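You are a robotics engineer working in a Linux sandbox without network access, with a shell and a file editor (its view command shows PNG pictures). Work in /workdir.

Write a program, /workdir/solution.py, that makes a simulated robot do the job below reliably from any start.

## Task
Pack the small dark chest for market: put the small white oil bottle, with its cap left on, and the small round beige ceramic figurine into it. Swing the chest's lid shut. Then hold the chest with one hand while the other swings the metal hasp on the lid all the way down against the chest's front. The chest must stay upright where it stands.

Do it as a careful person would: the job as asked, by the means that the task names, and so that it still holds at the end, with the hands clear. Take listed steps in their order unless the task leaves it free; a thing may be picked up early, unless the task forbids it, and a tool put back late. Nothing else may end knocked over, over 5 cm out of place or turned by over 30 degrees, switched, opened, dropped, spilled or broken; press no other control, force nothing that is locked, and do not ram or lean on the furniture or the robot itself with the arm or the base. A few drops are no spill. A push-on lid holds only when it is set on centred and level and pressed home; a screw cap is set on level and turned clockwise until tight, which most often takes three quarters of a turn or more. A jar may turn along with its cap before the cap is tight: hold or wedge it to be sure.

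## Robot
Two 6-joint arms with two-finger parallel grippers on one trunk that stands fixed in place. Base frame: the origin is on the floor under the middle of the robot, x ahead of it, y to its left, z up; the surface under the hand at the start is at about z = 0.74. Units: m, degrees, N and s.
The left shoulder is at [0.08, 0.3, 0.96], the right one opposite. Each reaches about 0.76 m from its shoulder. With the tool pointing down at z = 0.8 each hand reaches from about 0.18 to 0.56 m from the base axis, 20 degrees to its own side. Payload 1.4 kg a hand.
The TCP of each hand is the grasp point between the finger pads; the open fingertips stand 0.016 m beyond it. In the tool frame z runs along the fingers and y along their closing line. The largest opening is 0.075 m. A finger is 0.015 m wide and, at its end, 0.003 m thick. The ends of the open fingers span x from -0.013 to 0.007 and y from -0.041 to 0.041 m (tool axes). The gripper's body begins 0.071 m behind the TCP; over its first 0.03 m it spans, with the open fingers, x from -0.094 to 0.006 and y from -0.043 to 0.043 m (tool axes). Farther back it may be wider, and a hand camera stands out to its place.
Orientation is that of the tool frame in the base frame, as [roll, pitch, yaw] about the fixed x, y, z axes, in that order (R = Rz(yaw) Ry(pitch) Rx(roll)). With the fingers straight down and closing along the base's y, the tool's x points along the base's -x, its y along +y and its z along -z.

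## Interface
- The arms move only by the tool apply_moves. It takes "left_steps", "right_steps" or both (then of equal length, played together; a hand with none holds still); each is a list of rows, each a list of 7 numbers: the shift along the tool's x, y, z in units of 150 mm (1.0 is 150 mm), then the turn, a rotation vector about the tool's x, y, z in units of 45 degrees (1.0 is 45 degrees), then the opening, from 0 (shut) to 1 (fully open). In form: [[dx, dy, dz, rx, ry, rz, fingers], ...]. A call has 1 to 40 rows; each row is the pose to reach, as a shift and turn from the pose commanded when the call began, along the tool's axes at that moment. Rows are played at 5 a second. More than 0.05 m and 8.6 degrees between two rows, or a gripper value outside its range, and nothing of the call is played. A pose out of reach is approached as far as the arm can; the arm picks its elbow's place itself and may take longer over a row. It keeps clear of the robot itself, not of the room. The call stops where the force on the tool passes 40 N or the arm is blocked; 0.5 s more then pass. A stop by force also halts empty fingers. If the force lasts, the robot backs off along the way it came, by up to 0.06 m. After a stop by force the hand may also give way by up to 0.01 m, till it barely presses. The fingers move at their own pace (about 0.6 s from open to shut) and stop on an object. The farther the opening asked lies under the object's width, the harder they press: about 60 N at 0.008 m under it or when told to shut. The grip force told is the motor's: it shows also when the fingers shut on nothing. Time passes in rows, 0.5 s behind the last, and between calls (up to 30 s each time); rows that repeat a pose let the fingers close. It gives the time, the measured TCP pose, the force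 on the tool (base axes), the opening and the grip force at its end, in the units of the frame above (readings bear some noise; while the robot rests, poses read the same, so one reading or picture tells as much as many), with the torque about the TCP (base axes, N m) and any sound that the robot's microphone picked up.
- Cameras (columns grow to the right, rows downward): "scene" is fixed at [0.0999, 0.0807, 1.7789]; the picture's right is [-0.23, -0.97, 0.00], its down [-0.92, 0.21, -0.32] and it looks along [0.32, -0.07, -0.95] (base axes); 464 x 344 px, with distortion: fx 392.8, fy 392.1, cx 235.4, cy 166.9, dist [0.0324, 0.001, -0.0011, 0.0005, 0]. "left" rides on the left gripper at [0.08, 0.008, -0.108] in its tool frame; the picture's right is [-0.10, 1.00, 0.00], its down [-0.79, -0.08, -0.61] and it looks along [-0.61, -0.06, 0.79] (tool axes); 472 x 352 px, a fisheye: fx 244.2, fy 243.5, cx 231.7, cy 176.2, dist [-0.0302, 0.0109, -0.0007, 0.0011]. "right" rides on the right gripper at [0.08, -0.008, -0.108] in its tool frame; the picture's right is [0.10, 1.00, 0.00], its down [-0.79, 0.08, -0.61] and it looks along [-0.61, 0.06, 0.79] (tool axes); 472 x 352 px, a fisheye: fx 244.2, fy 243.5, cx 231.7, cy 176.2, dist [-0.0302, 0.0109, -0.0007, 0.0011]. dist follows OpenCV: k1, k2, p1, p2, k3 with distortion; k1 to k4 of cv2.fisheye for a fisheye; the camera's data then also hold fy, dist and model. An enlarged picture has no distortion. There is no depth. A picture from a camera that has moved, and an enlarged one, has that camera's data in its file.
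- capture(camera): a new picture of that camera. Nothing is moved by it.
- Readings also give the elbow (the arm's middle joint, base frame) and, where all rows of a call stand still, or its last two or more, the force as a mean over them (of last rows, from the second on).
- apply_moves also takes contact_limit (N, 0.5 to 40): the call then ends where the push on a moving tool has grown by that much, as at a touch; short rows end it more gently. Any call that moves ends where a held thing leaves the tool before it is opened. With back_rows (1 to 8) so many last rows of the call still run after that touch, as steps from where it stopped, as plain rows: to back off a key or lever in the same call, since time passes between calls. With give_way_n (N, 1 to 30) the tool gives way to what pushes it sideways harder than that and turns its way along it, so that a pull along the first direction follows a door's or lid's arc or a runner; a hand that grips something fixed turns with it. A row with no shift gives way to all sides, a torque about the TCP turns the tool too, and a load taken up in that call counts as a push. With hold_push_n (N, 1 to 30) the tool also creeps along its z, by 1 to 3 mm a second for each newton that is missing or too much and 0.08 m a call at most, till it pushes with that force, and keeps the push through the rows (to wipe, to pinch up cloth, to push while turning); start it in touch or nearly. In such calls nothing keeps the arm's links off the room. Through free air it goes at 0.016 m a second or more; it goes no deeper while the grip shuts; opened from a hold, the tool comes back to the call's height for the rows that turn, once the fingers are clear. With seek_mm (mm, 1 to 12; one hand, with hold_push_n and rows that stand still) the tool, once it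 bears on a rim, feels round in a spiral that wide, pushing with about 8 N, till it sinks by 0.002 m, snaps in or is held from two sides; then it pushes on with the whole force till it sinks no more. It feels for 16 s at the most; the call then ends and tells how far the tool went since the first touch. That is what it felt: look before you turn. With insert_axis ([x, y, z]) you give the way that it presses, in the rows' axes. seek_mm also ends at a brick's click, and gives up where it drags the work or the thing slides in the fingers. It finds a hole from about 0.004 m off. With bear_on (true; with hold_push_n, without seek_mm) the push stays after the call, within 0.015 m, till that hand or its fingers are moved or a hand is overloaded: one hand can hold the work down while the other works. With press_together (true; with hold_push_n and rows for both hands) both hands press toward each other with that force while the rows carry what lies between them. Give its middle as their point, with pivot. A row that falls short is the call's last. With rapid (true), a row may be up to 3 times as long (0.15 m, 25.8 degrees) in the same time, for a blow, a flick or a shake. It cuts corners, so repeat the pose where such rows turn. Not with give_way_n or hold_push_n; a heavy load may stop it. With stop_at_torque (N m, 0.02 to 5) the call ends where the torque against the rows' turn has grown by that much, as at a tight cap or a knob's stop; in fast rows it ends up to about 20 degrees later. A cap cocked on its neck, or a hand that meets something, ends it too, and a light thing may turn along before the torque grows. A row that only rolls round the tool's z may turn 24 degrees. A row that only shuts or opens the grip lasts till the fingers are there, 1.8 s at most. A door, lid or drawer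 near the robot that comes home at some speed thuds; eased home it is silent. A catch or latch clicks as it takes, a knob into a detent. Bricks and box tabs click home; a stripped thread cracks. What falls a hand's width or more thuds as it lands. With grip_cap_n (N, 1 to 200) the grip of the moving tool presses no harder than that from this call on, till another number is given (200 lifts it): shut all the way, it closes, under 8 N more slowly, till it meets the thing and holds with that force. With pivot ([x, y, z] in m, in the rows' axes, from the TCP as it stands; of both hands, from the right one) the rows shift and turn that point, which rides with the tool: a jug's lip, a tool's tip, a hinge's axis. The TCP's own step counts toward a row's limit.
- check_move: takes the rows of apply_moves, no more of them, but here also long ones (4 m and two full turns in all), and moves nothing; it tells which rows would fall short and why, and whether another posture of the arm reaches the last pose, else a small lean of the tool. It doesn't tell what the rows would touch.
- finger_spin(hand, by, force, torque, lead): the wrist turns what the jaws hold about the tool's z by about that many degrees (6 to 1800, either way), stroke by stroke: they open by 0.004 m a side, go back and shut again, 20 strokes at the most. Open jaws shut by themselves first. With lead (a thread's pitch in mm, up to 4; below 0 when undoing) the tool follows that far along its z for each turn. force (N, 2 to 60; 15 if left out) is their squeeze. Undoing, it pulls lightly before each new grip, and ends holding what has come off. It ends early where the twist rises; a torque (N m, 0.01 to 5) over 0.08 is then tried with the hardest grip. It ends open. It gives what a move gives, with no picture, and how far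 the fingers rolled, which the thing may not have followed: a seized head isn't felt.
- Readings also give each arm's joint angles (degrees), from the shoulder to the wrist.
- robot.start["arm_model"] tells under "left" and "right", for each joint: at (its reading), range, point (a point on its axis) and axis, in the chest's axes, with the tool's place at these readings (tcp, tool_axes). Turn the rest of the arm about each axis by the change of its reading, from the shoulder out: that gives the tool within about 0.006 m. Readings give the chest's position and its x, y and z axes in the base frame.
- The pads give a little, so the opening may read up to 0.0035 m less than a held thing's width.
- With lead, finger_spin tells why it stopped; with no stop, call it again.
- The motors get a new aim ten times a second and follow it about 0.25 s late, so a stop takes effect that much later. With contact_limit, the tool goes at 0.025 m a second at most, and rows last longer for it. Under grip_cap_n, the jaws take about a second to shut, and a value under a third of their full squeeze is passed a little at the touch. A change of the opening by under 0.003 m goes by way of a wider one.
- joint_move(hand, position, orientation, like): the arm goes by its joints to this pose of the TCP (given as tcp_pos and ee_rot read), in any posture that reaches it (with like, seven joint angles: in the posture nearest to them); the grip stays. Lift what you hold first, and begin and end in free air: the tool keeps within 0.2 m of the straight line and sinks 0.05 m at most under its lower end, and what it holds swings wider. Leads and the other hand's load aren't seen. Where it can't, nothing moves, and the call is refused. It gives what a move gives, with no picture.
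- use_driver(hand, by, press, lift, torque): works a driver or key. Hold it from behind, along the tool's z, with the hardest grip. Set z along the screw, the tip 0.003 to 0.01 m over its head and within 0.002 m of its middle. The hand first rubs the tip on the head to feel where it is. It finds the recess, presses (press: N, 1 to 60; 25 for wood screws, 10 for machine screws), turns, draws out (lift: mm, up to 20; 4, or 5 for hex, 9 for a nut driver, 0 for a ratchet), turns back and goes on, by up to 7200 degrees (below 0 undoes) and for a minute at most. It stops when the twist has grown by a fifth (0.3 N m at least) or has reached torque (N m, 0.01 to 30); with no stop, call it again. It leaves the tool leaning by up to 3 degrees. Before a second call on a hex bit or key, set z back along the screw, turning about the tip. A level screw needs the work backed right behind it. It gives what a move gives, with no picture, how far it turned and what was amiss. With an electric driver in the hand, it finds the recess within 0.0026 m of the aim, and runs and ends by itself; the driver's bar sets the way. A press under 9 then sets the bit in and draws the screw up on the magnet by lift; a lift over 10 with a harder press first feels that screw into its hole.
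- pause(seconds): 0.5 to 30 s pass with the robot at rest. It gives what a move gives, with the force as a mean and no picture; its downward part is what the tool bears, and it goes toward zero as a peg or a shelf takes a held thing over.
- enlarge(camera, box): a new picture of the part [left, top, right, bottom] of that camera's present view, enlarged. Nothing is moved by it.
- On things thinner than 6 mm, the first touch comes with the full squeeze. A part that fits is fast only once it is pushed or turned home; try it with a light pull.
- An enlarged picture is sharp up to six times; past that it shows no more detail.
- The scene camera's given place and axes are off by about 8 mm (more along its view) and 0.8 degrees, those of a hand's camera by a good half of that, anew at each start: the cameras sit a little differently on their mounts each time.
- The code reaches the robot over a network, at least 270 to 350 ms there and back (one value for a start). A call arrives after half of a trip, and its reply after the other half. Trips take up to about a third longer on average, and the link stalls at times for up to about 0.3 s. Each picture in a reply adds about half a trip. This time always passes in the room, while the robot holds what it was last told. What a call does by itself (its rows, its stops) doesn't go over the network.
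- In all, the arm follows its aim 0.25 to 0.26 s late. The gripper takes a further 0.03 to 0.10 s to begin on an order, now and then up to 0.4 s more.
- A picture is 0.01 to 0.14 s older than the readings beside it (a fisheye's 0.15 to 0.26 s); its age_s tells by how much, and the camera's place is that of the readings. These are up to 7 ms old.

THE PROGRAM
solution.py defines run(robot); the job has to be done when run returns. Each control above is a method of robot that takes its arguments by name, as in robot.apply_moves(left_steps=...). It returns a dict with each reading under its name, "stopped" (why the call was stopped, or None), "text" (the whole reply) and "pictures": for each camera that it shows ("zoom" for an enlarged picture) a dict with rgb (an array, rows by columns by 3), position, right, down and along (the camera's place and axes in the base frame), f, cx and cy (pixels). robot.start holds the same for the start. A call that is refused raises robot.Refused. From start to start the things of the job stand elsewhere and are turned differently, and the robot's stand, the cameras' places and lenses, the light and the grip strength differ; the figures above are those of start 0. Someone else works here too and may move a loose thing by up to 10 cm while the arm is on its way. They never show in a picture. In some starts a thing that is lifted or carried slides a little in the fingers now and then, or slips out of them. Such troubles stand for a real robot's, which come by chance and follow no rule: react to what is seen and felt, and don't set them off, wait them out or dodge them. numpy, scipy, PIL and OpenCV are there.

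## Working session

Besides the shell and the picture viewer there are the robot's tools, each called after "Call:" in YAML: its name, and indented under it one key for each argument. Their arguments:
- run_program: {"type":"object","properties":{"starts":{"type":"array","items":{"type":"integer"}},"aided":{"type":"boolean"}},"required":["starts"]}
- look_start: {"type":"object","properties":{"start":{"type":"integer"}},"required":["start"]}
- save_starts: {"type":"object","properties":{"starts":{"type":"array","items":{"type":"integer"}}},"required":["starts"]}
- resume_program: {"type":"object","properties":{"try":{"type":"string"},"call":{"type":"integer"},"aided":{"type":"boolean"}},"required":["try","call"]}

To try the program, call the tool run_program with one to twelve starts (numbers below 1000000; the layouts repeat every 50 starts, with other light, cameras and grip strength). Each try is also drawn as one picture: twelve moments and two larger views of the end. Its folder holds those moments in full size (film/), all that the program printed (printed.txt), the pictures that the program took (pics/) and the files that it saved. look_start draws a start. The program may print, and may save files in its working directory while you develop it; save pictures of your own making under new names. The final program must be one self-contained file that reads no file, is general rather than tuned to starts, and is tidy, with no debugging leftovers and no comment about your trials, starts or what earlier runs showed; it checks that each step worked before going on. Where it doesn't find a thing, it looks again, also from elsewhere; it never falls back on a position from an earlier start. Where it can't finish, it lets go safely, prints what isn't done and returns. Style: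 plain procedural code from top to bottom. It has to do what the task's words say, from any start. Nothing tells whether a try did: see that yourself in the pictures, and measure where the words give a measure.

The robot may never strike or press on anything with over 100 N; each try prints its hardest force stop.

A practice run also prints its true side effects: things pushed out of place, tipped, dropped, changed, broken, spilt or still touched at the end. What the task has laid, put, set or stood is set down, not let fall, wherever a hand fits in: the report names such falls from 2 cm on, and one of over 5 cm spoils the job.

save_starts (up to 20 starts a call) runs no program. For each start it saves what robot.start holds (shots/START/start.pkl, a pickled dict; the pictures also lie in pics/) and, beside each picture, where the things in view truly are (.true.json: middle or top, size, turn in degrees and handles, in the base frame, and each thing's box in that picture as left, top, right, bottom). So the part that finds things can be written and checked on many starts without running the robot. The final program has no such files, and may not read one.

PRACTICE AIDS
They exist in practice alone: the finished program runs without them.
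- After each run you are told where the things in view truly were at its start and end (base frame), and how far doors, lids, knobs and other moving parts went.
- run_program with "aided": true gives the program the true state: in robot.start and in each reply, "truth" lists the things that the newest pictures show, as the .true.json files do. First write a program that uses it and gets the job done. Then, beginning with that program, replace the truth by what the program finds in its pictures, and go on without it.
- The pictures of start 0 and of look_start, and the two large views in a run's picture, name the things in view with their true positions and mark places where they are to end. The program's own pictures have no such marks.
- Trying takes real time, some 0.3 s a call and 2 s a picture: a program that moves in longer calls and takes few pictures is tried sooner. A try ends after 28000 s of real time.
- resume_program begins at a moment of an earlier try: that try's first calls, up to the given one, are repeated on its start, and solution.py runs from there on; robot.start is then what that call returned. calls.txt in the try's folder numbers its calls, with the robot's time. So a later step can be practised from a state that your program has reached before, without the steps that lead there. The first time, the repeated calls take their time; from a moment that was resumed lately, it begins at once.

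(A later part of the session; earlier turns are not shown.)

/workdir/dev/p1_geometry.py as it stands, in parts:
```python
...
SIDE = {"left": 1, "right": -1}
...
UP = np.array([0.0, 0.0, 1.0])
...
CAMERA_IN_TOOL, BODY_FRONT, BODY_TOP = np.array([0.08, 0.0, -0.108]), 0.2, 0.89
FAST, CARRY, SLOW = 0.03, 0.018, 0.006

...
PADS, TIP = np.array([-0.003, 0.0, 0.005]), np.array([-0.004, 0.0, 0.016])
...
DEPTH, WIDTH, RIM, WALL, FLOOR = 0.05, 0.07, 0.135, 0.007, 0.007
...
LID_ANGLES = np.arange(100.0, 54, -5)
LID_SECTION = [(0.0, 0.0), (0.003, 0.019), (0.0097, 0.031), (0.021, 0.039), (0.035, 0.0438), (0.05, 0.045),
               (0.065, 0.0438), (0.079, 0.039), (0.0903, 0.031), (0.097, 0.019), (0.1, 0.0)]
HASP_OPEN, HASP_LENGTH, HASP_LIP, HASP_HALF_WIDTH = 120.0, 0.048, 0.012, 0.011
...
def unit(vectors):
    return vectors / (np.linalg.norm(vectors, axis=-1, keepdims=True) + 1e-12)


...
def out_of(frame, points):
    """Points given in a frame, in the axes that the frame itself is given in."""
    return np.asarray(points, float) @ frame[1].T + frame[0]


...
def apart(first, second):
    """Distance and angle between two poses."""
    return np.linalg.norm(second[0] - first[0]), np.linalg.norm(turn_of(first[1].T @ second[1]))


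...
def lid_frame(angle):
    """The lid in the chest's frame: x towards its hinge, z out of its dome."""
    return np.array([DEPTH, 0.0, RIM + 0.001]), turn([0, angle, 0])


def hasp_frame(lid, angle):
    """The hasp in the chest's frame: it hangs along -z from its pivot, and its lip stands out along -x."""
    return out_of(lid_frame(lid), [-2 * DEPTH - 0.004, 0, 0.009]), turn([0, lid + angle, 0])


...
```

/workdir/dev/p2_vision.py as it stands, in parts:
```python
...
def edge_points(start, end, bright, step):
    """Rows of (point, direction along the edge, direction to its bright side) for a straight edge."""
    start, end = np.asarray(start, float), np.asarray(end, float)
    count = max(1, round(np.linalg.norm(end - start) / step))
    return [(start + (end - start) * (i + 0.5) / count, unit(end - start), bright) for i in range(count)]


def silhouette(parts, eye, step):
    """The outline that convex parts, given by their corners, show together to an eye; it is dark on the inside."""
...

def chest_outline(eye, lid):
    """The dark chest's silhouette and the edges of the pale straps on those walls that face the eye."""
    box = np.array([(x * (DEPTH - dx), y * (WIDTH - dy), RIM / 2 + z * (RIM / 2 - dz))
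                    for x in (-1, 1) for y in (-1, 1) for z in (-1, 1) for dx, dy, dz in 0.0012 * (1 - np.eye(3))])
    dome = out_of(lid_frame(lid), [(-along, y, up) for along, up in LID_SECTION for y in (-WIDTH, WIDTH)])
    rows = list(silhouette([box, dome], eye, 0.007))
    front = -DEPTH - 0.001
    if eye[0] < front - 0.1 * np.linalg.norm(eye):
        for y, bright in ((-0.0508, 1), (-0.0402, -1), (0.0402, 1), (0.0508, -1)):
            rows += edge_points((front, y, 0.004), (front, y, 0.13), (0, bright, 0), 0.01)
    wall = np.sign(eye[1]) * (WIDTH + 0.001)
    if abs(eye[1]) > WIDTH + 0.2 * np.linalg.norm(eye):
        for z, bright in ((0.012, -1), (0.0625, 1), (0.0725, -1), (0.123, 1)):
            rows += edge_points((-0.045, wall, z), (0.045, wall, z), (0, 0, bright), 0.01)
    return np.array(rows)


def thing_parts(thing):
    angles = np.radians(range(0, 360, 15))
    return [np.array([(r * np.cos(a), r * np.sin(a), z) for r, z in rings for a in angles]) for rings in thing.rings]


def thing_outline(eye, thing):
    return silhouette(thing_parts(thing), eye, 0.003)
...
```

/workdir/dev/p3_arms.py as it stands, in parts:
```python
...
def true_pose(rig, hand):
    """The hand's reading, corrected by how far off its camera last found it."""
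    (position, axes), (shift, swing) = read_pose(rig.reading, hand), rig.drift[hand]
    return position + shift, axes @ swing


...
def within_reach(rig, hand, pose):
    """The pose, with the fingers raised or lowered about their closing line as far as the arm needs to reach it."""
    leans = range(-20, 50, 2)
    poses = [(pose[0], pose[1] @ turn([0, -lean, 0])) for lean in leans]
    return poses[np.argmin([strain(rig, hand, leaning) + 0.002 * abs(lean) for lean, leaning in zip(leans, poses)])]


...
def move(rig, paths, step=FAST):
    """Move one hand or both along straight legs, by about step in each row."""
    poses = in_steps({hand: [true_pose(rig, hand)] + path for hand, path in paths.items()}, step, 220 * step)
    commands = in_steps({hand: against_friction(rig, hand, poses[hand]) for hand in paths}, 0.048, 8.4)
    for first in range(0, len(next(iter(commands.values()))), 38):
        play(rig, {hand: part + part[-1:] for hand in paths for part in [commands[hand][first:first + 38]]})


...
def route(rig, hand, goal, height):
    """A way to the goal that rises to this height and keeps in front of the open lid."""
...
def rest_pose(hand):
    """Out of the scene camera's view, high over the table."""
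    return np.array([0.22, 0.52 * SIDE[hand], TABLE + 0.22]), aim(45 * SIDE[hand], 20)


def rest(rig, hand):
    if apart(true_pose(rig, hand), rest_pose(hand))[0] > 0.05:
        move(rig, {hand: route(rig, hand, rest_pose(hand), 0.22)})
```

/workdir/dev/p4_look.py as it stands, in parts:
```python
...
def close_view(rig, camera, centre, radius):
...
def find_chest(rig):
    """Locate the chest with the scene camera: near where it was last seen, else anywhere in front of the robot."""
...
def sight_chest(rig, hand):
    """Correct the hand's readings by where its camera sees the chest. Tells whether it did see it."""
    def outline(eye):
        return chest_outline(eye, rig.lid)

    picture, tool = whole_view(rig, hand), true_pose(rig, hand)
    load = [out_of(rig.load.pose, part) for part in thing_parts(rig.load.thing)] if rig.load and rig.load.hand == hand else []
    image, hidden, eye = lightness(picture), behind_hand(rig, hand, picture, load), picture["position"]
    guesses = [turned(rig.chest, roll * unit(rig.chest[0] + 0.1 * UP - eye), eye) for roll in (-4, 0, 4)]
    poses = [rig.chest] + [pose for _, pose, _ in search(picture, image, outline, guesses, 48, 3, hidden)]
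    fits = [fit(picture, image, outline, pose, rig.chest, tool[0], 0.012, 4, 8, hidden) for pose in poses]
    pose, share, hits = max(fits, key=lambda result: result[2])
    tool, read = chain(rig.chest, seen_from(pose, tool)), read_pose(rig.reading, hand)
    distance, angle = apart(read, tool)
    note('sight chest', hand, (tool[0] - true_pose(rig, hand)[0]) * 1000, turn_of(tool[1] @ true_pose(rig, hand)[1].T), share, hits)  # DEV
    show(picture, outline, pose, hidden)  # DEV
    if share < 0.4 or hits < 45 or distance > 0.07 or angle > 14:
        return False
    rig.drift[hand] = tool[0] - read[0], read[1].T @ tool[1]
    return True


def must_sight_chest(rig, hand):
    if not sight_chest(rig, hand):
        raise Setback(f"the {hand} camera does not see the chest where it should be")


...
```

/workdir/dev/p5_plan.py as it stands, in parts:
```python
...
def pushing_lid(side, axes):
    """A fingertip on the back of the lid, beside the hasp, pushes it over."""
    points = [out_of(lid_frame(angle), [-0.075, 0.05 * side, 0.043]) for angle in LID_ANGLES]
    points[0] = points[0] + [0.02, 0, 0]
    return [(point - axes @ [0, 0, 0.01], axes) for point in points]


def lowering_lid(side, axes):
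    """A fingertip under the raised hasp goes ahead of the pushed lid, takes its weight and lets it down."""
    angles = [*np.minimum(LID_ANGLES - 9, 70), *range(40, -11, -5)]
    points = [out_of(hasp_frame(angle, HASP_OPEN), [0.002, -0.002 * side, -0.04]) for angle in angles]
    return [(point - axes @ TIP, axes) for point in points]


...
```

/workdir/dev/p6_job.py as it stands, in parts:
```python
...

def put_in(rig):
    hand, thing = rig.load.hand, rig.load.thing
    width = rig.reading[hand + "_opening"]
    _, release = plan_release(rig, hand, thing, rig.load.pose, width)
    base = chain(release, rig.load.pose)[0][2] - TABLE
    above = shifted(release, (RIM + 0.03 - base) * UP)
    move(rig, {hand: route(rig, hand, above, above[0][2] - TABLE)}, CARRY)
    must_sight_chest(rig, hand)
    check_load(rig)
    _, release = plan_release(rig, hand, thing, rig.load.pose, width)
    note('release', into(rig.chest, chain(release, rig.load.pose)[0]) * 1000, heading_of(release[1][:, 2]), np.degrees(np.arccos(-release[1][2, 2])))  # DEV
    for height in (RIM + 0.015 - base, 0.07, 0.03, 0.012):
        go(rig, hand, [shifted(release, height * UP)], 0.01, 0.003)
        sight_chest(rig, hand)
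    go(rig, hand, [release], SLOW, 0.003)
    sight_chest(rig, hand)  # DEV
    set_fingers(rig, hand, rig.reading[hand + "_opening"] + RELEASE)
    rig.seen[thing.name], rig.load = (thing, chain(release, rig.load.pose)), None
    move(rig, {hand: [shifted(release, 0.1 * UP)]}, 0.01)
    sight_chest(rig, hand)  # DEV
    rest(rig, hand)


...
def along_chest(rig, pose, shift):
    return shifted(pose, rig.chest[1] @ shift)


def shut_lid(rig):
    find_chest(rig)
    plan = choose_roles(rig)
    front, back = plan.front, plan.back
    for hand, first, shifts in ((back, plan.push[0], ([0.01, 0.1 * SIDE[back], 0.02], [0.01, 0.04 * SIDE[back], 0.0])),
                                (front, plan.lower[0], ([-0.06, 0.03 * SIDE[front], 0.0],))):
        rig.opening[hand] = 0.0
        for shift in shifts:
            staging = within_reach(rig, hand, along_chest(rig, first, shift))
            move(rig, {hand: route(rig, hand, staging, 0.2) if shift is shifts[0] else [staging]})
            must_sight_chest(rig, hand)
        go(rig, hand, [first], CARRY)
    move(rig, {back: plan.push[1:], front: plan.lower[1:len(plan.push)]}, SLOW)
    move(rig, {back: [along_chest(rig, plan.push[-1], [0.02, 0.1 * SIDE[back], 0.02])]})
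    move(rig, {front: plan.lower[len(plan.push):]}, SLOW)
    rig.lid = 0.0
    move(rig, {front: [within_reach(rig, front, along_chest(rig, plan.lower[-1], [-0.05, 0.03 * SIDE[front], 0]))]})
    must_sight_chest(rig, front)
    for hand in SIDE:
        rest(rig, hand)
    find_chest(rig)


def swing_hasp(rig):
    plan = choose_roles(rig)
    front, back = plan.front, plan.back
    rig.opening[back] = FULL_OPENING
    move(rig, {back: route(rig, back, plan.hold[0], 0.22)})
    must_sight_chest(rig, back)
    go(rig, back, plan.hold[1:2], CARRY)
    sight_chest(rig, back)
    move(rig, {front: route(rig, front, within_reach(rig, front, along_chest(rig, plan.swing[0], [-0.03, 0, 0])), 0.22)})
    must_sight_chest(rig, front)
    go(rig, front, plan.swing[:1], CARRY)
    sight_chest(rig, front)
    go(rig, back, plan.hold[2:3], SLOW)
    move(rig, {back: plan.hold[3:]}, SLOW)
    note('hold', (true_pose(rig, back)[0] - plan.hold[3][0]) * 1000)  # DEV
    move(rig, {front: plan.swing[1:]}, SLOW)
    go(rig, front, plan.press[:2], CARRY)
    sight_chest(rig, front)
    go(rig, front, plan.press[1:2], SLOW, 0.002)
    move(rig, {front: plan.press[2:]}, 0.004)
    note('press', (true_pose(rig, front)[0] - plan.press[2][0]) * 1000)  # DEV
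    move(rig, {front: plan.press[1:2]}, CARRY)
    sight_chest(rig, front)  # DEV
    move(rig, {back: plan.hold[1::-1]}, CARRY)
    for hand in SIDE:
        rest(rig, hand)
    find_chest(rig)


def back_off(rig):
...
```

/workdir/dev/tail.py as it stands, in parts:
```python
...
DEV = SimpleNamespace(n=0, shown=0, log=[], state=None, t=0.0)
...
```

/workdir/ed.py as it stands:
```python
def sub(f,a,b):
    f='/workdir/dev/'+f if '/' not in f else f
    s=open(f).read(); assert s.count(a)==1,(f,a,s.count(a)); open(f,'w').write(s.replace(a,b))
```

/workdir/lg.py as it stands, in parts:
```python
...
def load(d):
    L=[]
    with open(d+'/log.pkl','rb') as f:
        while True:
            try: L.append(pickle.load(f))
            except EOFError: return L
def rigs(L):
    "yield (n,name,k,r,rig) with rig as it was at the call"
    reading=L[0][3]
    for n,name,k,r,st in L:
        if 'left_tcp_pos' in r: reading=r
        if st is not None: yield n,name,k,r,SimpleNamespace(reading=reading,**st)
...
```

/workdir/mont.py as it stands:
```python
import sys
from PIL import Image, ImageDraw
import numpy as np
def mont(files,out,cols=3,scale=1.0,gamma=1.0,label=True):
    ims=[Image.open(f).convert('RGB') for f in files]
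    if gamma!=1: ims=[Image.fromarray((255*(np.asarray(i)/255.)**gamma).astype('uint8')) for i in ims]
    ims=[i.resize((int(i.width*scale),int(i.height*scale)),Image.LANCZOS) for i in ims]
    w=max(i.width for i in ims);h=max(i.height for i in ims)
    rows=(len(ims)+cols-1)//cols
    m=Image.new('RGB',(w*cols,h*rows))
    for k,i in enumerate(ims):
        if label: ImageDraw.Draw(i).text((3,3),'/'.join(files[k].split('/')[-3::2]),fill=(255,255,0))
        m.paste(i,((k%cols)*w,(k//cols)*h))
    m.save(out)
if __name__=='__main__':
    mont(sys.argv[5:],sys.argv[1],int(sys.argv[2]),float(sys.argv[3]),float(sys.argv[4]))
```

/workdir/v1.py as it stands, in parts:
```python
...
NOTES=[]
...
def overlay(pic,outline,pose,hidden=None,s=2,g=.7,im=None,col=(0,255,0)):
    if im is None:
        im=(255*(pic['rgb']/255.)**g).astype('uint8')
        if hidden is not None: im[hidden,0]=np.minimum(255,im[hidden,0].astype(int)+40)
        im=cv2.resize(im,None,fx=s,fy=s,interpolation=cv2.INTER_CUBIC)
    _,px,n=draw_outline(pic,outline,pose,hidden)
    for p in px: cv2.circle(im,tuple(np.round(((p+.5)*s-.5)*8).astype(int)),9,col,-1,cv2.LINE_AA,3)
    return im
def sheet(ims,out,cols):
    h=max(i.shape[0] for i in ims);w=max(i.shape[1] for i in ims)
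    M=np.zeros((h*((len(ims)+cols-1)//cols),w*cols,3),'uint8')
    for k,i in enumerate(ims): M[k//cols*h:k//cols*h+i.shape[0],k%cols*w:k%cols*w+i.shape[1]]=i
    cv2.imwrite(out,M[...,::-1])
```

View /tmp/m.png

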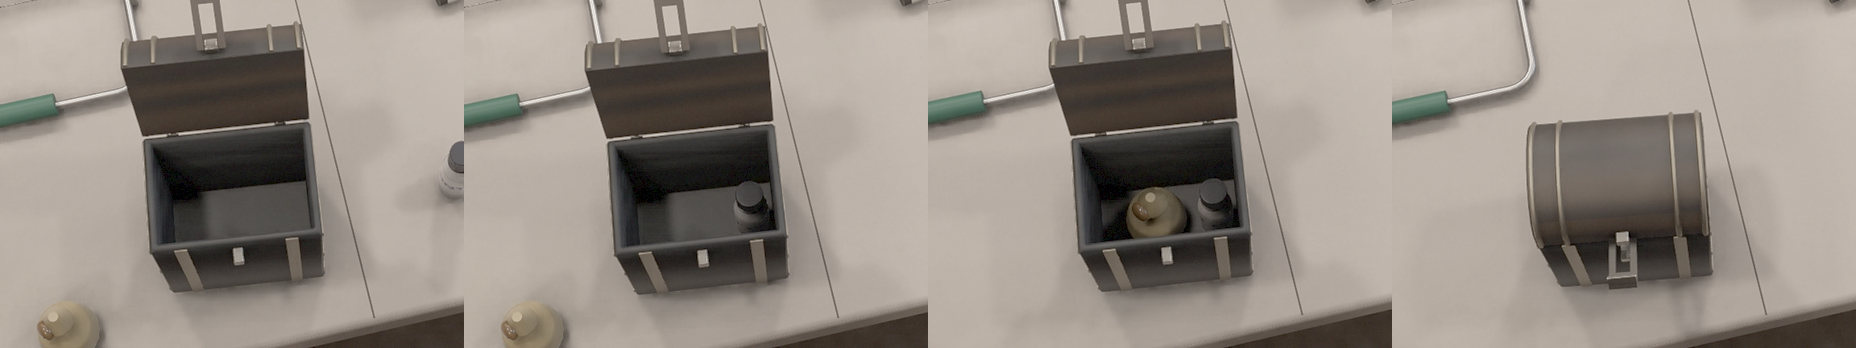

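```bash
cd /workdir; python3 - <<'EOF'
from ed import sub
s=open('dev/p2_vision.py').read()
a=s.index('def chest_outline'); b=s.index('def thing_parts')
s=s[:a]+'''def chest_outline(eye, lid):
    """The dark chest's silhouette, and those edges of its pale straps and of its opening that show to the eye."""
    def facing(rows, *normals):
        return [row for row in rows if all(unit(eye - row[0]) @ normal > 0.15 for normal in normals)]

    box = np.array([(x * (DEPTH - dx), y * (WIDTH - dy), RIM / 2 + z * (RIM / 2 - dz))
                    for x in (-1, 1) for y in (-1, 1) for z in (-1, 1) for dx, dy, dz in 0.0012 * (1 - np.eye(3))])
    dome = out_of(lid_frame(lid), [(-along, y, up) for along, up in LID_SECTION for y in (-WIDTH, WIDTH)])
    rows = list(silhouette([box, dome], eye, 0.007))
    front, side = np.array([-1.0, 0, 0]), np.array([0, np.sign(eye[1]), 0])
    for y, bright in ((-0.0508, 1), (-0.0402, -1), (0.0402, 1), (0.0508, -1)):
        rows += facing(edge_points((-DEPTH - 0.001, y, 0.004), (-DEPTH - 0.001, y, 0.13), (0, bright, 0), 0.01), front)
    for z, bright in ((0.012, -1), (0.0625, 1), (0.0725, -1), (0.123, 1)):
        middle = (WIDTH + 0.001) * side + z * UP
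        rows += facing(edge_points(middle - 0.045 * front, middle + 0.045 * front, bright * UP, 0.01), side)
    if lid:
        for out, reach, along in ((side, WIDTH - WALL, 0.04 * front), (front, DEPTH - WALL, 0.06 * side), (side, WIDTH, 0.045 * front)):
            middle = reach * out + RIM * UP
            rows += facing(edge_points(middle - along, middle + along, out, 0.01), out, UP)
    return np.array(rows)


'''+s[b:]
open('dev/p2_vision.py','w').write(s)
sub('p4_look.py','if share < 0.4 or hits < 45 or','if share < 0.4 or hits < 25 or')
sub('p3_arms.py','''def rest(rig, hand):
    if apart(true_pose(rig, hand), rest_pose(hand))[0] > 0.05:
        move(rig, {hand: route(rig, hand, rest_pose(hand), 0.22)})
''','''def rest(rig, hand):
    if apart(true_pose(rig, hand), rest_pose(hand))[0] > 0.05:
        move(rig, {hand: route(rig, hand, rest_pose(hand), 0.22)})
''')
sub('p5_plan.py','''    angles = [*np.minimum(LID_ANGLES - 9, 70), *range(40, -11, -5)]
    points = [out_of(hasp_frame(angle, HASP_OPEN), [0.002, -0.002 * side, -0.04]) for angle in angles]
    return [(point - axes @ TIP, axes) for point in points]
''','''    angles = [*np.minimum(LID_ANGLES - 9, 70), *range(40, -11, -5)]
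    points = [out_of(hasp_frame(angle, HASP_OPEN), [0.002, -0.002 * side, -0.04]) for angle in angles]
    return [(point - axes @ TIP, axes) for point in points + [points[-1] + [0, -0.05 * -side, 0]]]
'''.replace('-0.05 * -side','0.05 * side'))
sub('p6_job.py','''    move(rig, {front: plan.lower[len(plan.push):]}, SLOW)
    rig.lid = 0.0
    move(rig, {front: [within_reach(rig, front, along_chest(rig, plan.lower[-1], [-0.05, 0.03 * SIDE[front], 0]))]})
    must_sight_chest(rig, front)
''','''    move(rig, {front: plan.lower[len(plan.push):-5]}, SLOW)
    move(rig, {front: plan.lower[-5:-2]}, CREEP)
    move(rig, {front: plan.lower[-2:]}, CARRY)
    rig.lid = 0.0
    must_sight_chest(rig, front)
''')
sub('p1_geometry.py','FAST, CARRY, SLOW = 0.03, 0.018, 0.006','FAST, CARRY, SLOW, CREEP = 0.03, 0.018, 0.006, 0.001')
sub('p6_job.py',"""    put_in(rig)
    find_chest(rig)  # DEV""","""    put_in(rig)
    find_chest(rig)  # DEV
    close_view(rig, 'scene', out_of(rig.chest, [0, 0, 0.1]), 0.075)  # DEV""")
sub('p6_job.py',"""    move(rig, {back: plan.hold[1::-1]}, CARRY)
    for hand in SIDE:
        rest(rig, hand)
    find_chest(rig)
""","""    move(rig, {back: plan.hold[1::-1]}, CARRY)
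    for hand in SIDE:
        rest(rig, hand)
    find_chest(rig)
    close_view(rig, 'scene', out_of(rig.chest, [-0.05, 0, 0.1]), 0.075)  # DEV
""")
EOF
python3 build.py
cat > t14.py <<'EOF'
from lg import *
class Fake:
    def __init__(s,r,start): s.r=r; s.start=start
    def capture(s,**k): return s.r
    enlarge=capture
import v1
d=sys.argv[1]; L=load(d); ims=[]
for n,name,k,r,rig in rigs(L):
    if name=='capture' and k['camera']!='scene' and (not sys.argv[2:] or str(n) in sys.argv[2:]):
        rig.robot=Fake(r,L[0][3]); rig.drift=dict(rig.drift)
        v1.show=lambda p,o,pose,h: ims.append(overlay(p,o,pose,h,s=1))
        t=time.time(); ok=sight_chest(rig,k['camera']); a=NOTES[-1]; print(n,a[1],a[2].round(1),a[3].round(1),'%.2f %.0f'%a[4:6],ok,'%.2fs'%(time.time()-t))
sheet(ims[:16],'/tmp/m.png',4)
EOF
python3 t14.py runs/012_start0
```

```text
1063 lines
8 left [-8.6 -6.4  1.6] [-2.7  3.  -3.1] 0.69 52 True 0.51s
24 left [-8.8 -8.4  4.1] [-3.4 -4.3 -0.2] 0.72 57 True 0.41s
27 left [-0.   0.1 -0.9] [-0.3 -0.6  0.5] 0.69 60 True 0.40s
29 left [-0.5  7.3  6.1] [-0.2  2.3 -0.7] 0.61 58 True 0.40s
32 left [ 0.3 -0.  -4.3] [ 0.1 -2.7  0.7] 0.34 33 False 0.40s
34 left [-1.3  2.  -2.8] [-0.3 -2.9  1.1] 0.47 42 True 0.44s
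36 left [-0.8 -0.2 -3. ] [-0.6 -1.5 -0.7] 0.37 30 False 0.39s
39 left [ 2.6 -2.3 -4.2] [-0.5 -2.6  0.5] 0.72 70 True 0.39s
46 left [-4.6  6.6  0.2] [-3.3  0.6 -1.1] 0.76 174 True 0.51s
57 left [-3.8 -5.2 -1.7] [-0.5  1.4  0.4] 0.79 80 True 0.37s
61 left [2.1 1.2 0.5] [0.2 0.2 0.3] 0.84 87 True 0.38s
64 left [1.2 0.3 0.2] [ 0.2  0.7 -0.2] 0.88 109 True 0.43s
67 left [-0.1 -0.2  0.5] [ 0.2 -0.4  0.1] 0.81 106 True 0.40s
70 left [ 0.1  0.1 -0.8] [0.1 0.4 0.1] 0.80 103 True 0.40s
72 left [-0.3 -0.9  0.1] [-0.1 -0.3 -0.2] 0.92 109 True 0.36s
75 left [ 0.8 -0.9  0. ] [ 0.   0.4 -0.1] 0.72 100 True 0.39s
80 left [10.3  4.7  2.7] [-0.6 -2.1 -1.8] 0.56 62 True 0.36s
82 left [-0.1 -3.3 -0.1] [ 0.   0.3 -0.3] 0.60 50 True 0.36s
85 right [-10.8 -14.3  -5.1] [-1.3  0.9  2. ] 0.60 56 True 0.39s
91 right [-1.1  2.  -3.9] [-0.6 -1.3 -1.1] 0.61 80 True 0.37s
96 left [ 0.7  1.4 -2.5] [ 0.2 -0.3  1.1] 0.89 34 True 0.32s
99 left [ 0.3  2.2 -2.3] [-0.9 -0.7  1.1] 0.86 32 True 0.32s
```

Call:
run_program:
  starts: [1,2,3,4]
  aided: true

```text
start 1: the program ran to its end; ended at 55 s after 25 calls; force stops 0; side effects: none; picture: runs/015_start1/film.png
truly, at the start (base frame, m): cream hen figurine middle [0.496, 0.332, 0.777], turned -31.0 degrees; small dark chest middle [0.423, 0.13, 0.807], turned -92.0 degrees; small oil bottle middle [0.482, -0.052, 0.781], turned -90.0 degrees; chest lid middle [0.507, 0.127, 0.922], turned to 100.0 degrees (shut 0.0, open 100.0); chest hasp middle [0.529, 0.127, 1.0], turned to 120.0 degrees (shut 0.0, open 120.0); front end fondant slice middle [0.46, 0.735, 0.784], turned -90.0 degrees; lid middle [0.482, -0.052, 0.818], turned -90.0 degrees; second fondant slice middle [0.5, 0.735, 0.784], turned -90.0 degrees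; green plastic board middle [0.54, 0.735, 0.746], turned -90.0 degrees; marker pen middle [0.68, -0.152, 0.749], turned -82.0 degrees
truly, at the end (base frame, m): cream hen figurine middle [0.496, 0.332, 0.777], turned -31.0 degrees; small dark chest middle [0.423, 0.13, 0.807], turned -92.0 degrees; small oil bottle middle [0.482, -0.052, 0.781], turned -90.0 degrees; chest lid middle [0.507, 0.127, 0.922], turned to 100.0 degrees (shut 0.0, open 100.0); chest hasp middle [0.529, 0.127, 1.0], turned to 120.0 degrees (shut 0.0, open 120.0); lid middle [0.482, -0.052, 0.818], turned -90.0 degrees; marker pen middle [0.68, -0.152, 0.749], turned -82.0 degrees; kitchen scale tare button middle [0.414, -0.79, 0.759], slid to -0.0 (shut 0.0, open 0.002); wire bow middle [0.698, 0.3, 0.75], turned -90.0 degrees; kitchen scale middle [0.49, -0.735, 0.749], turned -90.0 degrees
truly, parts that move: chest lid turns from 0 (shut) to 100 (open) degrees: 100 at the start, 100 to 100 on the way, 100 at the end; chest hasp turns from 0 (shut) to 120 (open) degrees: 120 at the start, 120 to 120 on the way, 120 at the end; kitchen scale tare button slides from 0 (shut) to 2 (open) mm: -0 at the start, -0 to -0 on the way, -0 at the end
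packing the bottle: the bottle is no longer where it was seen
packing the bottle: the bottle is no longer where it was seen
Not done: packing the bottle, packing the figurine, shutting the lid, swinging the hasp down

start 2: the program ran to its end; ended at 256 s after 121 calls; force stops 0; side effects: none; picture: runs/015_start2/film.png
truly, at the start (base frame, m): cream hen figurine middle [0.466, 0.138, 0.777], turned 156.0 degrees; small dark chest middle [0.405, -0.05, 0.807], turned -90.0 degrees; small oil bottle middle [0.371, -0.22, 0.781], turned -90.0 degrees; chest lid middle [0.489, -0.05, 0.922], turned to 100.0 degrees (shut 0.0, open 100.0); chest hasp middle [0.511, -0.05, 1.0], turned to 120.0 degrees (shut 0.0, open 120.0); lid middle [0.371, -0.22, 0.818], turned -90.0 degrees; marker pen middle [0.569, -0.32, 0.749], turned -82.0 degrees; wire bow middle [0.648, 0.25, 0.75], turned -90.0 degrees; front end fondant slice middle [0.41, 0.685, 0.784], turned -90.0 degrees; second fondant slice middle [0.45, 0.685, 0.784], turned -90.0 degrees; third fondant slice middle [0.49, 0.685, 0.784], turned -90.0 degrees; rear end fondant slice middle [0.53, 0.685, 0.784], turned -90.0 degrees; green plastic board middle [0.49, 0.685, 0.746], turned -90.0 degrees
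truly, at the end (base frame, m): cream hen figurine middle [0.428, -0.037, 0.784], turned 174.0 degrees; small dark chest middle [0.418, -0.051, 0.807], turned -92.0 degrees; small oil bottle middle [0.418, -0.089, 0.788], turned -125.0 degrees; chest lid middle [0.423, -0.051, 0.896], turned to -0.0 degrees (shut 0.0, open 100.0); chest hasp middle [0.339, -0.048, 0.897], turned to 106.3 degrees (shut 0.0, open 120.0); lid middle [0.418, -0.089, 0.825], turned -125.0 degrees; marker pen middle [0.569, -0.32, 0.749], turned -82.0 degrees; wire bow middle [0.648, 0.25, 0.75], turned -90.0 degrees; opened carton front flap middle [0.888, -0.333, 0.985], turned to -0.0 degrees (shut 0.0, open 150.0)
truly, parts that move: chest lid turns from 0 (shut) to 100 (open) degrees: 100 at the start, -0 to 100 on the way, -0 at the end; chest hasp turns from 0 (shut) to 120 (open) degrees: 120 at the start, 106.3 to 120 on the way, 106.3 at the end; kitchen scale tare button slides from 0 (shut) to 2 (open) mm: -0 at the start, -0 to -0 on the way, -0 at the end; opened carton front flap turns from 0 (shut) to 150 (open) degrees: -0 at the start, -0 to -0 on the way, -0 at the end; opened carton left flap turns from 0 (shut) to 150 (open) degrees: -0 at the start, -0 to -0 on the way, -0 at the end
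packing the bottle: the bottle is no longer where it was seen
packing the figurine: the figurine is no longer where it was seen
shutting the lid: a move ended early: the left hand does not reach that far
shutting the lid: a move ended early: the left hand does not reach that far
Not done: shutting the lid, swinging the hasp down

start 3: the program ran to its end; ended at 282 s after 125 calls; force stops 0; side effects: none; picture: runs/015_start3/film.png
truly, at the start (base frame, m): cream hen figurine middle [0.383, 0.208, 0.777], turned 141.0 degrees; small dark chest middle [0.415, 0.007, 0.807], turned -97.0 degrees; small oil bottle middle [0.362, -0.12, 0.781], turned -90.0 degrees; chest lid middle [0.499, -0.004, 0.922], turned to 100.0 degrees (shut 0.0, open 100.0); chest hasp middle [0.52, -0.006, 1.0], turned to 120.0 degrees (shut 0.0, open 120.0); lid middle [0.362, -0.12, 0.818], turned -90.0 degrees; marker pen middle [0.56, -0.22, 0.749], turned -82.0 degrees; wire bow middle [0.648, 0.35, 0.75], turned -90.0 degrees; kitchen scale middle [0.44, -0.685, 0.749], turned -90.0 degrees; top wax paper sheet middle [0.714, -0.543, 0.741]; middle wax paper sheet middle [0.713, -0.545, 0.741]; bottom wax paper sheet middle [0.712, -0.547, 0.74]
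truly, at the end (base frame, m): small dark chest middle [0.421, 0.006, 0.807], turned -97.0 degrees; chest lid middle [0.427, 0.006, 0.896], turned to -0.0 degrees (shut 0.0, open 100.0); chest hasp middle [0.372, 0.012, 0.854], turned to -0.0 degrees (shut 0.0, open 120.0); kitchen scale tare button middle [0.364, -0.74, 0.759], slid to -0.0 (shut 0.0, open 0.002); kitchen scale middle [0.44, -0.685, 0.749], turned -90.0 degrees
truly, parts that move: chest lid turns from 0 (shut) to 100 (open) degrees: 100 at the start, -0 to 100 on the way, -0 at the end; chest hasp turns from 0 (shut) to 120 (open) degrees: 120 at the start, -0 to 120 on the way, -0 at the end; opened carton front flap turns from 0 (shut) to 150 (open) degrees: -0 at the start, -0 to -0 on the way, -0 at the end; opened carton left flap turns from 0 (shut) to 150 (open) degrees: -0 at the start, -0 to -0 on the way, -0 at the end; kitchen scale tare button slides from 0 (shut) to 2 (open) mm: -0 at the start, -0 to -0 on the way, -0 at the end
Done.

start 4: the program ran to its end; ended at 280 s after 129 calls; force stops 0; side effects: none; picture: runs/015_start4/film.png
truly, at the start (base frame, m): cream hen figurine middle [0.338, 0.207, 0.777], turned 35.0 degrees; small dark chest middle [0.427, -0.032, 0.807], turned -96.0 degrees; small oil bottle middle [0.382, -0.203, 0.781], turned -90.0 degrees; chest lid middle [0.511, -0.041, 0.922], turned to 100.0 degrees (shut 0.0, open 100.0); chest hasp middle [0.532, -0.043, 1.0], turned to 120.0 degrees (shut 0.0, open 120.0); lid middle [0.382, -0.203, 0.818], turned -90.0 degrees; wire bow middle [0.598, 0.3, 0.75], turned -90.0 degrees; marker pen middle [0.58, -0.303, 0.749], turned -82.0 degrees; top wax paper sheet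 middle [0.664, -0.593, 0.741]; middle wax paper sheet middle [0.663, -0.595, 0.741]; bottom wax paper sheet middle [0.662, -0.597, 0.74]; second fondant slice middle [0.4, 0.735, 0.784], turned -90.0 degrees; front end fondant slice middle [0.36, 0.735, 0.784], turned -90.0 degrees
truly, at the end (base frame, m): small dark chest middle [0.436, -0.034, 0.807], turned -96.0 degrees; chest lid middle [0.442, -0.034, 0.896], turned to -0.0 degrees (shut 0.0, open 100.0); chest hasp middle [0.387, -0.029, 0.854], turned to -0.0 degrees (shut 0.0, open 120.0); front end fondant slice middle [0.36, 0.735, 0.784], turned -90.0 degrees; second fondant slice middle [0.4, 0.735, 0.784], turned -90.0 degrees; kitchen scale middle [0.39, -0.735, 0.749], turned -90.0 degrees; third fondant slice middle [0.44, 0.735, 0.784], turned -90.0 degrees; green plastic board middle [0.44, 0.735, 0.746], turned -90.0 degrees; rear end fondant slice middle [0.48, 0.735, 0.784], turned -90.0 degrees; wire bow middle [0.598, 0.3, 0.75], turned -90.0 degrees
truly, parts that move: chest lid turns from 0 (shut) to 100 (open) degrees: 100 at the start, -0 to 100 on the way, -0 at the end; chest hasp turns from 0 (shut) to 120 (open) degrees: 120 at the start, -0 to 120 on the way, -0 at the end; kitchen scale tare button slides from 0 (shut) to 2 (open) mm: -0 at the start, -0 to -0 on the way, -0 at the end; opened carton front flap turns from 0 (shut) to 150 (open) degrees: -0 at the start, -0 to -0 on the way, -0 at the end; opened carton left flap turns from 0 (shut) to 150 (open) degrees: -0 at the start, -0 to -0 on the way, -0 at the end; opened carton right flap turns from 0 (shut) to 150 (open) degrees: -0 at the start, -0 to -0 on the way, -0 at the end
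Done.
```

```bash
cd /workdir/runs; grep -v ' go ' 015_start1/notes.txt | cut -c1-150 | tail -n +6; echo; grep -v ' go ' 015_start2/notes.txt | cut -c1-170| grep -v 'sight chest' | sed 's/ tilt 0//g' | tail -n +6
```

```text
6 t16 mount right [-0.8 5.2 -3.6] 1
6 t16 ===== packing the bottle
7 t16 scene chest [0.429 0.125 0.740] -2.38 0.751
9 t16 sight bottle scene ([477.6 -56.6 738.6] [-0.001 0.003 1.000]) 0.45 31.5
9 t16 plan grip bottle left 0.00828 [-42.0 50.7 56.7 43.5 8.1 -14.4] -25.5 30
11 t26 sight chest left [-1.0 -4.6 3.4] [-0.0 2.7 -2.3] 0.796 49.3
12 t26 sight bottle left ([472.6 -63.0 742.0] [0.091 0.012 0.996]) 0.449 35.9
12 t26 plan grip bottle left 0.00803 [-42.4 55.7 45.6 54.6 6.7 -14.6] -26.3 25
14 t30 sight bottle left ([478.0 -66.9 734.5] [0.014 0.051 0.999]) 0.271 22.2
14 t30 !!!!! packing the bottle the bottle is no longer where it was seen
16 t38 scene chest [0.429 0.124 0.740] -2.44 0.757
18 t38 sight bottle scene ([477.7 -57.1 737.3] [0.004 0.005 1.000]) 0.51 35.7
18 t38 plan grip bottle left 0.0081 [-41.5 55.8 45.8 54.3 6.7 -14.5] -25.5 25
20 t48 sight chest left [0.018 -0.492 0.382] [-0.129 0.190 -0.218] 0.777 51.3
21 t48 sight bottle left ([471.9 -63.9 742.0] [0.097 0.019 0.995]) 0.549 43.9
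21 t48 plan grip bottle left 0.00802 [-42.5 55.7 45.5 54.6 6.7 -14.6] -26.5 25
23 t52 sight bottle left ([477.9 -67.7 733.9] [0.007 0.059 0.998]) 0.343 28.2
25 t54 sight bottle left ([483.9 -65.0 734.7] [0.058 0.037 0.998]) 0.229 19.9
25 t54 !!!!! packing the bottle the bottle is no longer where it was seen

3 t3 ===== packing the bottle
4 t3 scene chest [0.409 -0.067 0.740] -0.806 0.779
6 t3 sight bottle scene ([366.8 -237.9 730.7] [-0.003 0.013 1.000]) 0.547 31.7
6 t3 plan grip bottle left 0.00988 [-60.3 59.5 44.6 35.8 -0.0 0.0] -60.3 40
9 t17 sight bottle left ([364.5 -241.3 737.3] [0.015 -0.008 1.000]) 0.478 39.7
9 t17 plan grip bottle left 0.00907 [-60.6 67.0 28.5 49.6 0.0 0.0] -60.6 35
12 t22 sight bottle left ([365.2 -241.3 741.0] [0.026 -0.023 0.999]) 0.427 36.7
14 t24 sight bottle left ([363.2 -232.7 743.5] [0.046 -0.051 0.998]) 0.319 28.1
14 t24 !!!!! packing the bottle the bottle is no longer where it was seen
16 t32 scene chest [0.409 -0.067 0.740] -0.794 0.766
18 t32 sight bottle scene ([365.6 -234.6 743.8] [0.003 0.004 1.000]) 0.521 30.2
18 t32 plan grip bottle left 0.00889 [-60.2 64.5 32.6 47.9 -0.0 0.0] -60.2 35
21 t43 sight bottle left ([361.8 -235.5 738.5] [0.041 -0.057 0.998]) 0.447 37.6
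21 t43 plan grip bottle left 0.00877 [-60.6 64.3 33.5 47.3 -0.0 0.0] -60.6 35
23 t46 sight bottle left ([361.5 -235.5 740.5] [0.040 -0.064 0.997]) 0.359 31.2
26 t50 sight bottle left ([361.6 -234.6 743.0] [0.047 -0.054 0.997]) 0.332 29.6
29 t56       TRUTH bottle [-40.0 -170.0 42.0] tilt 1
29 t56 gripped 0.0226 [46.9 -0.2 65.8] [-0.630 0.013 -0.776]
30 t57       TRUTH bottle [-43.0 -168.0 63.0] tilt 1
31 t57 sight bottle left ([363.2 -233.7 764.2] [0.014 -0.028 1.000]) 0.31 20.2
32 t63       TRUTH bottle [-4.0 -43.0 205.0] tilt 5
34 t63 sight bottle left ([400.1 -105.9 913.9] [0.028 0.085 0.996]) 0.503 32.2
34 t63 held [-2.5 1.9 3.2] [-0.577 -0.015 -0.817] 0.0226
34 t63 release [0.0 -35.0 7.0] -92 35.3
35 t66       TRUTH bottle [5.0 -39.0 182.0] tilt 2
37 t70       TRUTH bottle [2.0 -37.0 107.0] tilt 2
38 t71       TRUTH bottle [2.0 -38.0 107.0] tilt 2
39 t72       TRUTH bottle [3.0 -39.0 109.0] tilt 2
41 t75       TRUTH bottle [3.0 -39.0 75.0] tilt 2
43 t77       TRUTH bottle [1.0 -38.0 55.0] tilt 2
45 t80       TRUTH bottle [-1.0 -39.0 49.0] tilt 3
47 t83       TRUTH chest [413.0 -50.0 740.0] yaw 0.0 tilt 1 bottle [-5.0 -39.0 49.0] tilt 1 fig [53.0 188.0 37.0]
48 t86       TRUTH chest [413.0 -50.0 740.0] yaw 0.0 bottle [-5.0 -39.0 48.0]
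51 t94 scene chest [0.410 -0.067 0.740] -1.03 0.757
52 t94 ===== packing the figurine
53 t94 scene chest [0.411 -0.067 0.740] -1.03 0.755
55 t94 sight figurine scene ([465.9 120.7 731.8] [0.009 0.014 1.000]) 0.776 48.1
55 t94 plan grip figurine left 0.0181 [-23.7 29.2 102.6 13.2 -0.1 0.1] -23.8 35
58 t109 sight figurine left ([468.6 121.1 740.0] [0.013 0.005 1.000]) 0.808 76
58 t109 plan grip figurine left 0.0171 [-23.6 28.1 107.8 4.2 0.0 0.0] -23.6 40
59 t115       TRUTH fig [67.0 273.0 37.0]
60 t115 sight figurine left ([473.6 128.6 740.5] [-0.001 -0.001 1.000]) 0.0099 1
60 t115 !!!!! packing the figurine the figurine is no longer where it was seen
62 t121 scene chest [0.411 -0.067 0.740] -1.04 0.755
64 t121 sight figurine scene ([480.6 205.1 732.7] [0.004 0.003 1.000]) 0.852 52.8
64 t121 plan grip figurine left 0.0174 [-12.7 27.1 106.0 11.8 -0.0 0.0] -12.7 35
67 t136 sight figurine left ([483.9 205.6 739.1] [0.010 0.004 1.000]) 0.863 81.1
67 t136 plan grip figurine left 0.0171 [-12.6 26.4 111.0 2.7 -0.0 -0.0] -12.6 40
70 t145 sight figurine left ([483.8 207.0 741.2] [-0.006 0.007 1.000]) 0.618 63.1
72 t147 sight figurine left ([479.8 207.7 739.7] [-0.010 0.024 1.000]) 0.486 49.5
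76 t154       TRUTH fig [72.0 276.0 39.0] tilt 1
76 t154 gripped 0.0251 [32.3 -1.7 49.9] [-0.631 0.020 -0.776]
77 t156       TRUTH fig [63.0 277.0 59.0] tilt 2
78 t156 sight figurine left ([472.9 210.7 763.1] [0.121 -0.021 0.992]) 0.543 44.5
78 t156 held [0.961 1.734 -0.336] [-0.711 0.006 -0.703] 0.0251
79 t165       TRUTH fig [10.0 24.0 201.0] tilt 5
81 t165 sight figurine left ([415.4 -40.1 904.9] [0.094 -0.056 0.994]) 0.499 39.9
81 t165 held [1.519 -0.302 -1.156] [-0.744 0.009 -0.668] 0.0251
81 t165 release [7.4 16.0 43.2] -0.447 44.1
82 t168       TRUTH fig [8.0 20.0 181.0] tilt 4
83 t170       TRUTH fig [13.0 15.0 190.0] tilt 5
85 t173       TRUTH fig [10.0 18.0 146.0] tilt 5
86 t174       TRUTH fig [12.0 16.0 147.0] tilt 5
88 t177       TRUTH fig [12.0 17.0 107.0] tilt 5
89 t178       TRUTH fig [10.0 20.0 106.0] tilt 5
90 t180       TRUTH fig [13.0 16.0 110.0] tilt 5
92 t182       TRUTH fig [8.0 16.0 86.0] tilt 4
93 t184       TRUTH fig [9.0 16.0 87.0] tilt 4
94 t185       TRUTH fig [12.0 14.0 91.0] tilt 5
96 t188       TRUTH fig [11.0 16.0 80.0] tilt 5
98 t191       TRUTH chest [413.0 -50.1 740.0] yaw -1.0 bottle [-4.3 -39.0 48.0] fig [4.8 14.2 44.0]
102 t201 scene chest [0.411 -0.067 0.740] -1.29 0.758
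103 t201 ===== shutting the lid
104 t201 scene chest [0.411 -0.067 0.740] -1.28 0.774
104 t201 roles left {'push': 0.0, 'hold': 0.007, 'lower': 0.025, 'swing': 0.015, 'press': 0.026}
113 t231       TRUTH fig [3.8 14.2 44.0] lid 46.3
114 t233       TRUTH bottle [-5.3 -39.0 48.0] lid 46.6
115 t238       TRUTH chest [415.0 -51.0 740.0] yaw 0.0 bottle [-5.0 -39.0 49.0] fig [4.0 14.0 45.0] lid 13.9
116 t246 SOUND heard: thud
116 t246       TRUTH chest [421.0 -50.2 740.0] yaw -2.0 bottle [-4.6 -39.0 48.0] fig [3.5 14.3 44.0] lid -0.0 hasp 119.9
117 t248       TRUTH chest [421.0 -51.1 740.0] yaw -1.0 bottle [-5.3 -38.0 48.0] fig [3.7 15.2 44.0] hasp 119.3
118 t250       TRUTH chest [424.0 -51.2 740.0] yaw -2.0 bottle [-4.7 -38.0 48.0] fig [3.5 14.3 44.0] hasp 106.3
120 t254 SOUND left hand out of reach, approached as far as the arm can: row 12 (row 12: the arm would meet the robot's body; short by 0.02 m and 4.0 degrees)
120 t254 !!!!! shutting the lid a move ended early: the left hand does not reach that far
121 t256 SOUND left hand out of reach, approached as far as the arm can: row 3 (row 3: the arm would meet the robot's body; short by 0.028 m and 6.0 degrees)
121 t256 !!!!! shutting the lid a move ended early: the left hand does not reach that far
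```

```bash
cd /workdir/runs; python3 ../mont.py /tmp/m.png 4 0.9 1 015_start1/v0{12,14,23,25}.jpg 015_start2/v0{09,14,26,31}.jpg 015_start2/v0{72,78,81,97}.jpg; cd ..; python3 lg.py runs/015_start2 105 121; for s in 3 4; do grep -v ' go ' runs/015_start$s/notes.txt | cut -c1-170| grep -E 'TRUTH.*(chest|lid|hasp)|SOUND|release|hold|press|plan' | sed 's/ tilt 0//g'; done
```

```text
105 right 28 t 210.1 [ 130.4 -158.1  227. ]   65/ 70 F [-5.0, 1.1, -0.8] o 0.0 [ -7.  25.  84.  29.  63. -45.]
107 right 4 t 212.8 [129.6 -98.6 201.3]   65/ 70 F [-0.7, -1.1, 1.4] o 0.0 [  2.  29.  92.   5.  58. -27.]
109 right 4 t 215.6 [120.  -59.7 202.7]   65/ 70 F [3.9, 0.0, -1.6] o 0.0 [  8.  27.  95.  -2.  53. -20.]
110 left 24 t 222.0 [-42.3  41.2 278.4]  -55/ 75 F [-2.2, 2.6, -0.1] o 0.0 [-39.  -5. 117.  -7. -19.   4.]
112 left 5 t 225.0 [ 18.8   8.9 279.4]  -55/ 76 F [-3.8, 3.0, -0.7] o 0.0 [-38.   8. 104.  -9. -20.   7.]
113 left 26 t 231.1 [-40.2  10.7 251. ]  -56/ 74 F [2.8, -3.0, 0.1] o 0.0 [-43.   1. 117. -14. -15.   6.]
113 right 26 t 231.1 [ 44.3 -62.2 226.8]   63/ 70 F [5.2, -1.1, -0.1] o 0.0 [ 10.   9. 114.  -7.  49. -18.]
114 right 5 t 232.8 [  54.5 -157.2  246.4]   66/ 70 F [-3.8, 2.1, -0.6] o 0.0 [ -7.  11. 103.  21.  65. -37.]
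115 left 21 t 237.9 [-94.8   8.9 188.5]  -56/ 76 F [-1.2, 0.7, 2.4] o 0.0 [-51.   3. 134. -35.  -7.   4.]
116 left 39 t 246.5 [-102.7   10.9  154. ]  -55/ 75 F [-0.1, 0.1, 2.4] o 0.0 [-53.  10. 138. -46.  -6.   4.]
117 left 3 t 247.9 [-102.6   11.1  152.7]  -55/ 75 F [-0.1, 0.2, 3.6] o 0.0 [-53.  11. 138. -46.  -6.   4.]
118 left 5 t 249.7 [-102.6   60.9  138.2]  -55/ 75 F [0.9, -2.5, -1.6] o 0.0 [-45.   9. 147. -53. -13.   6.]
120 left 25 t 254.1 [-149.   274.3  222. ]  -24/ 54 F [-1.4, -3.3, -4.1] o 0.0 [-12. -56. 137.  41. -12.  -5.]
121 left 16 t 255.5 [-148.4  274.9  222.4]  -24/ 54 F [1.6, -2.0, -1.7] o 0.0 [-11. -56. 137.  41. -12.  -5.]
0 t0       TRUTH chest [421.0 6.3 740.0] yaw -7.0 bottle [-43.1 -132.5 41.0] fig [-62.3 195.6 37.0] lid 100.0 hasp 120.0
7 t4 plan grip bottle right 0.0112 [26.8 17.1 109.7 36.4 18.8 -46.8] 76.4 25
10 t18 plan grip bottle right 0.011 [26.9 18.1 109.3 35.7 18.7 -46.6] 76.3 25
21 t37 release [4.0 -38.0 7.9] 79.8 19.3
36 t61       TRUTH chest [422.0 5.3 740.0] yaw -7.0 bottle [2.8 -39.2 48.0] fig [-63.4 196.5 37.0]
44 t71 plan grip figurine right 0.0196 [58.0 60.3 45.4 39.3 0.0 -0.0] 58 35
47 t86 plan grip figurine right 0.0176 [59.5 54.8 56.3 28.8 -0.0 -0.0] 59.5 40
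62 t116 release [-2.0 13.4 31.4] 84.5 46.9
80 t155       TRUTH chest [421.0 5.3 740.0] yaw -7.0 bottle [3.8 -39.1 48.0] fig [-5.0 24.3 44.0]
85 t162 roles left {'push': 0.0, 'hold': 0.003, 'lower': 0.028, 'swing': 0.013, 'press': 0.018}
94 t193       TRUTH chest [421.0 6.3 740.0] yaw -7.0 bottle [4.0 -40.1 48.0] fig [-4.8 23.3 44.0] lid 45.1
96 t200       TRUTH chest [422.0 5.4 740.0] yaw -6.0 bottle [3.3 -40.3 48.0] fig [-4.4 23.3 44.0] lid 11.9
97 t209       TRUTH chest [427.0 4.4 740.0] yaw -6.0 bottle [2.2 -39.4 48.0] fig [-5.5 24.2 44.0] lid -0.0 hasp 109.0
98 t211       TRUTH chest [428.0 5.3 740.0] yaw -7.0 bottle [3.0 -40.2 48.0] fig [-5.8 23.2 44.0] hasp 96.8
102 t224 roles left {'push': 0.0, 'hold': 0.009, 'lower': 0.022, 'swing': 0.007, 'press': 0.015}
112 t248       TRUTH hasp 96.7
113 t250 hold [4.3 2.7 13.4]
114 t255       TRUTH chest [427.0 5.3 740.0] yaw -7.0 bottle [3.8 -39.1 48.0] fig [-5.0 24.3 44.0] hasp 14.7
115 t257       TRUTH hasp 11.9
118 t263       TRUTH hasp -0.0
118 t263 press [-5.1 1.1 -2.8]
0 t0       TRUTH chest [433.0 -32.6 740.0] yaw -6.0 bottle [-32.9 -174.8 41.0] fig [-119.5 228.4 37.0] lid 100.0 hasp 120.0
6 t3 plan grip bottle left 0.00887 [-57.9 57.1 46.9 41.0 -0.1 0.1] -58 35
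9 t18 plan grip bottle left 0.00872 [-57.5 58.1 46.2 40.7 -0.0 -0.0] -57.5 35
23 t42 release [0.0 -35.0 7.0] -96.3 35.6
44 t73 plan grip figurine right 0.018 [61.8 51.2 65.6 23.3 0.0 -0.0] 61.8 40
47 t88 plan grip figurine right 0.0173 [62.3 51.2 65.6 23.2 0.0 -0.0] 62.3 40
60 t115 release [7.4 12.0 25.0] -13.1 42.1
67 t128       TRUTH chest [434.0 -32.6 740.0] yaw -6.0 bottle [2.6 -34.3 48.0] fig [15.4 7.3 126.0] tilt 6
76 t140       TRUTH chest [435.0 -32.6 740.0] yaw -6.0 bottle [2.6 -34.3 48.0] fig [14.4 7.2 66.0] tilt 7
88 t159 roles left {'push': 0.0, 'hold': 0.002, 'lower': 0.014, 'swing': 0.005, 'press': 0.013}
97 t190       TRUTH lid 46.3
98 t193       TRUTH chest [435.0 -32.7 740.0] yaw -7.0 bottle [3.2 -34.1 48.0] fig [15.5 13.7 44.0] lid 46.2
99 t198       TRUTH chest [438.0 -34.5 740.0] yaw -5.0 bottle [3.0 -34.3 49.0] fig [14.9 13.9 45.0] lid 10.3
100 t206       TRUTH chest [442.0 -34.6 740.0] yaw -6.0 bottle [3.6 -34.2 48.0] fig [15.6 14.3 44.0] lid -0.0 hasp 117.6
101 t208       TRUTH chest [443.0 -34.6 740.0] yaw -6.0 bottle [2.6 -34.3 48.0] fig [14.6 14.2 44.0] hasp 115.4
105 t220 roles left {'push': 0.0, 'hold': 0.009, 'lower': 0.009, 'swing': 0.002, 'press': 0.009}
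114 t244       TRUTH chest [442.0 -34.6 740.0] yaw -6.0 bottle [3.6 -34.2 48.0] fig [15.6 14.3 44.0]
115 t246       TRUTH hasp 115.3
116 t247 hold [4.4 1.6 13.7]
117 t252       TRUTH hasp 12.4
118 t255       TRUTH hasp 9.7
122 t262       TRUTH hasp -0.0
122 t262 press [-5.2 0.2 -2.6]
```

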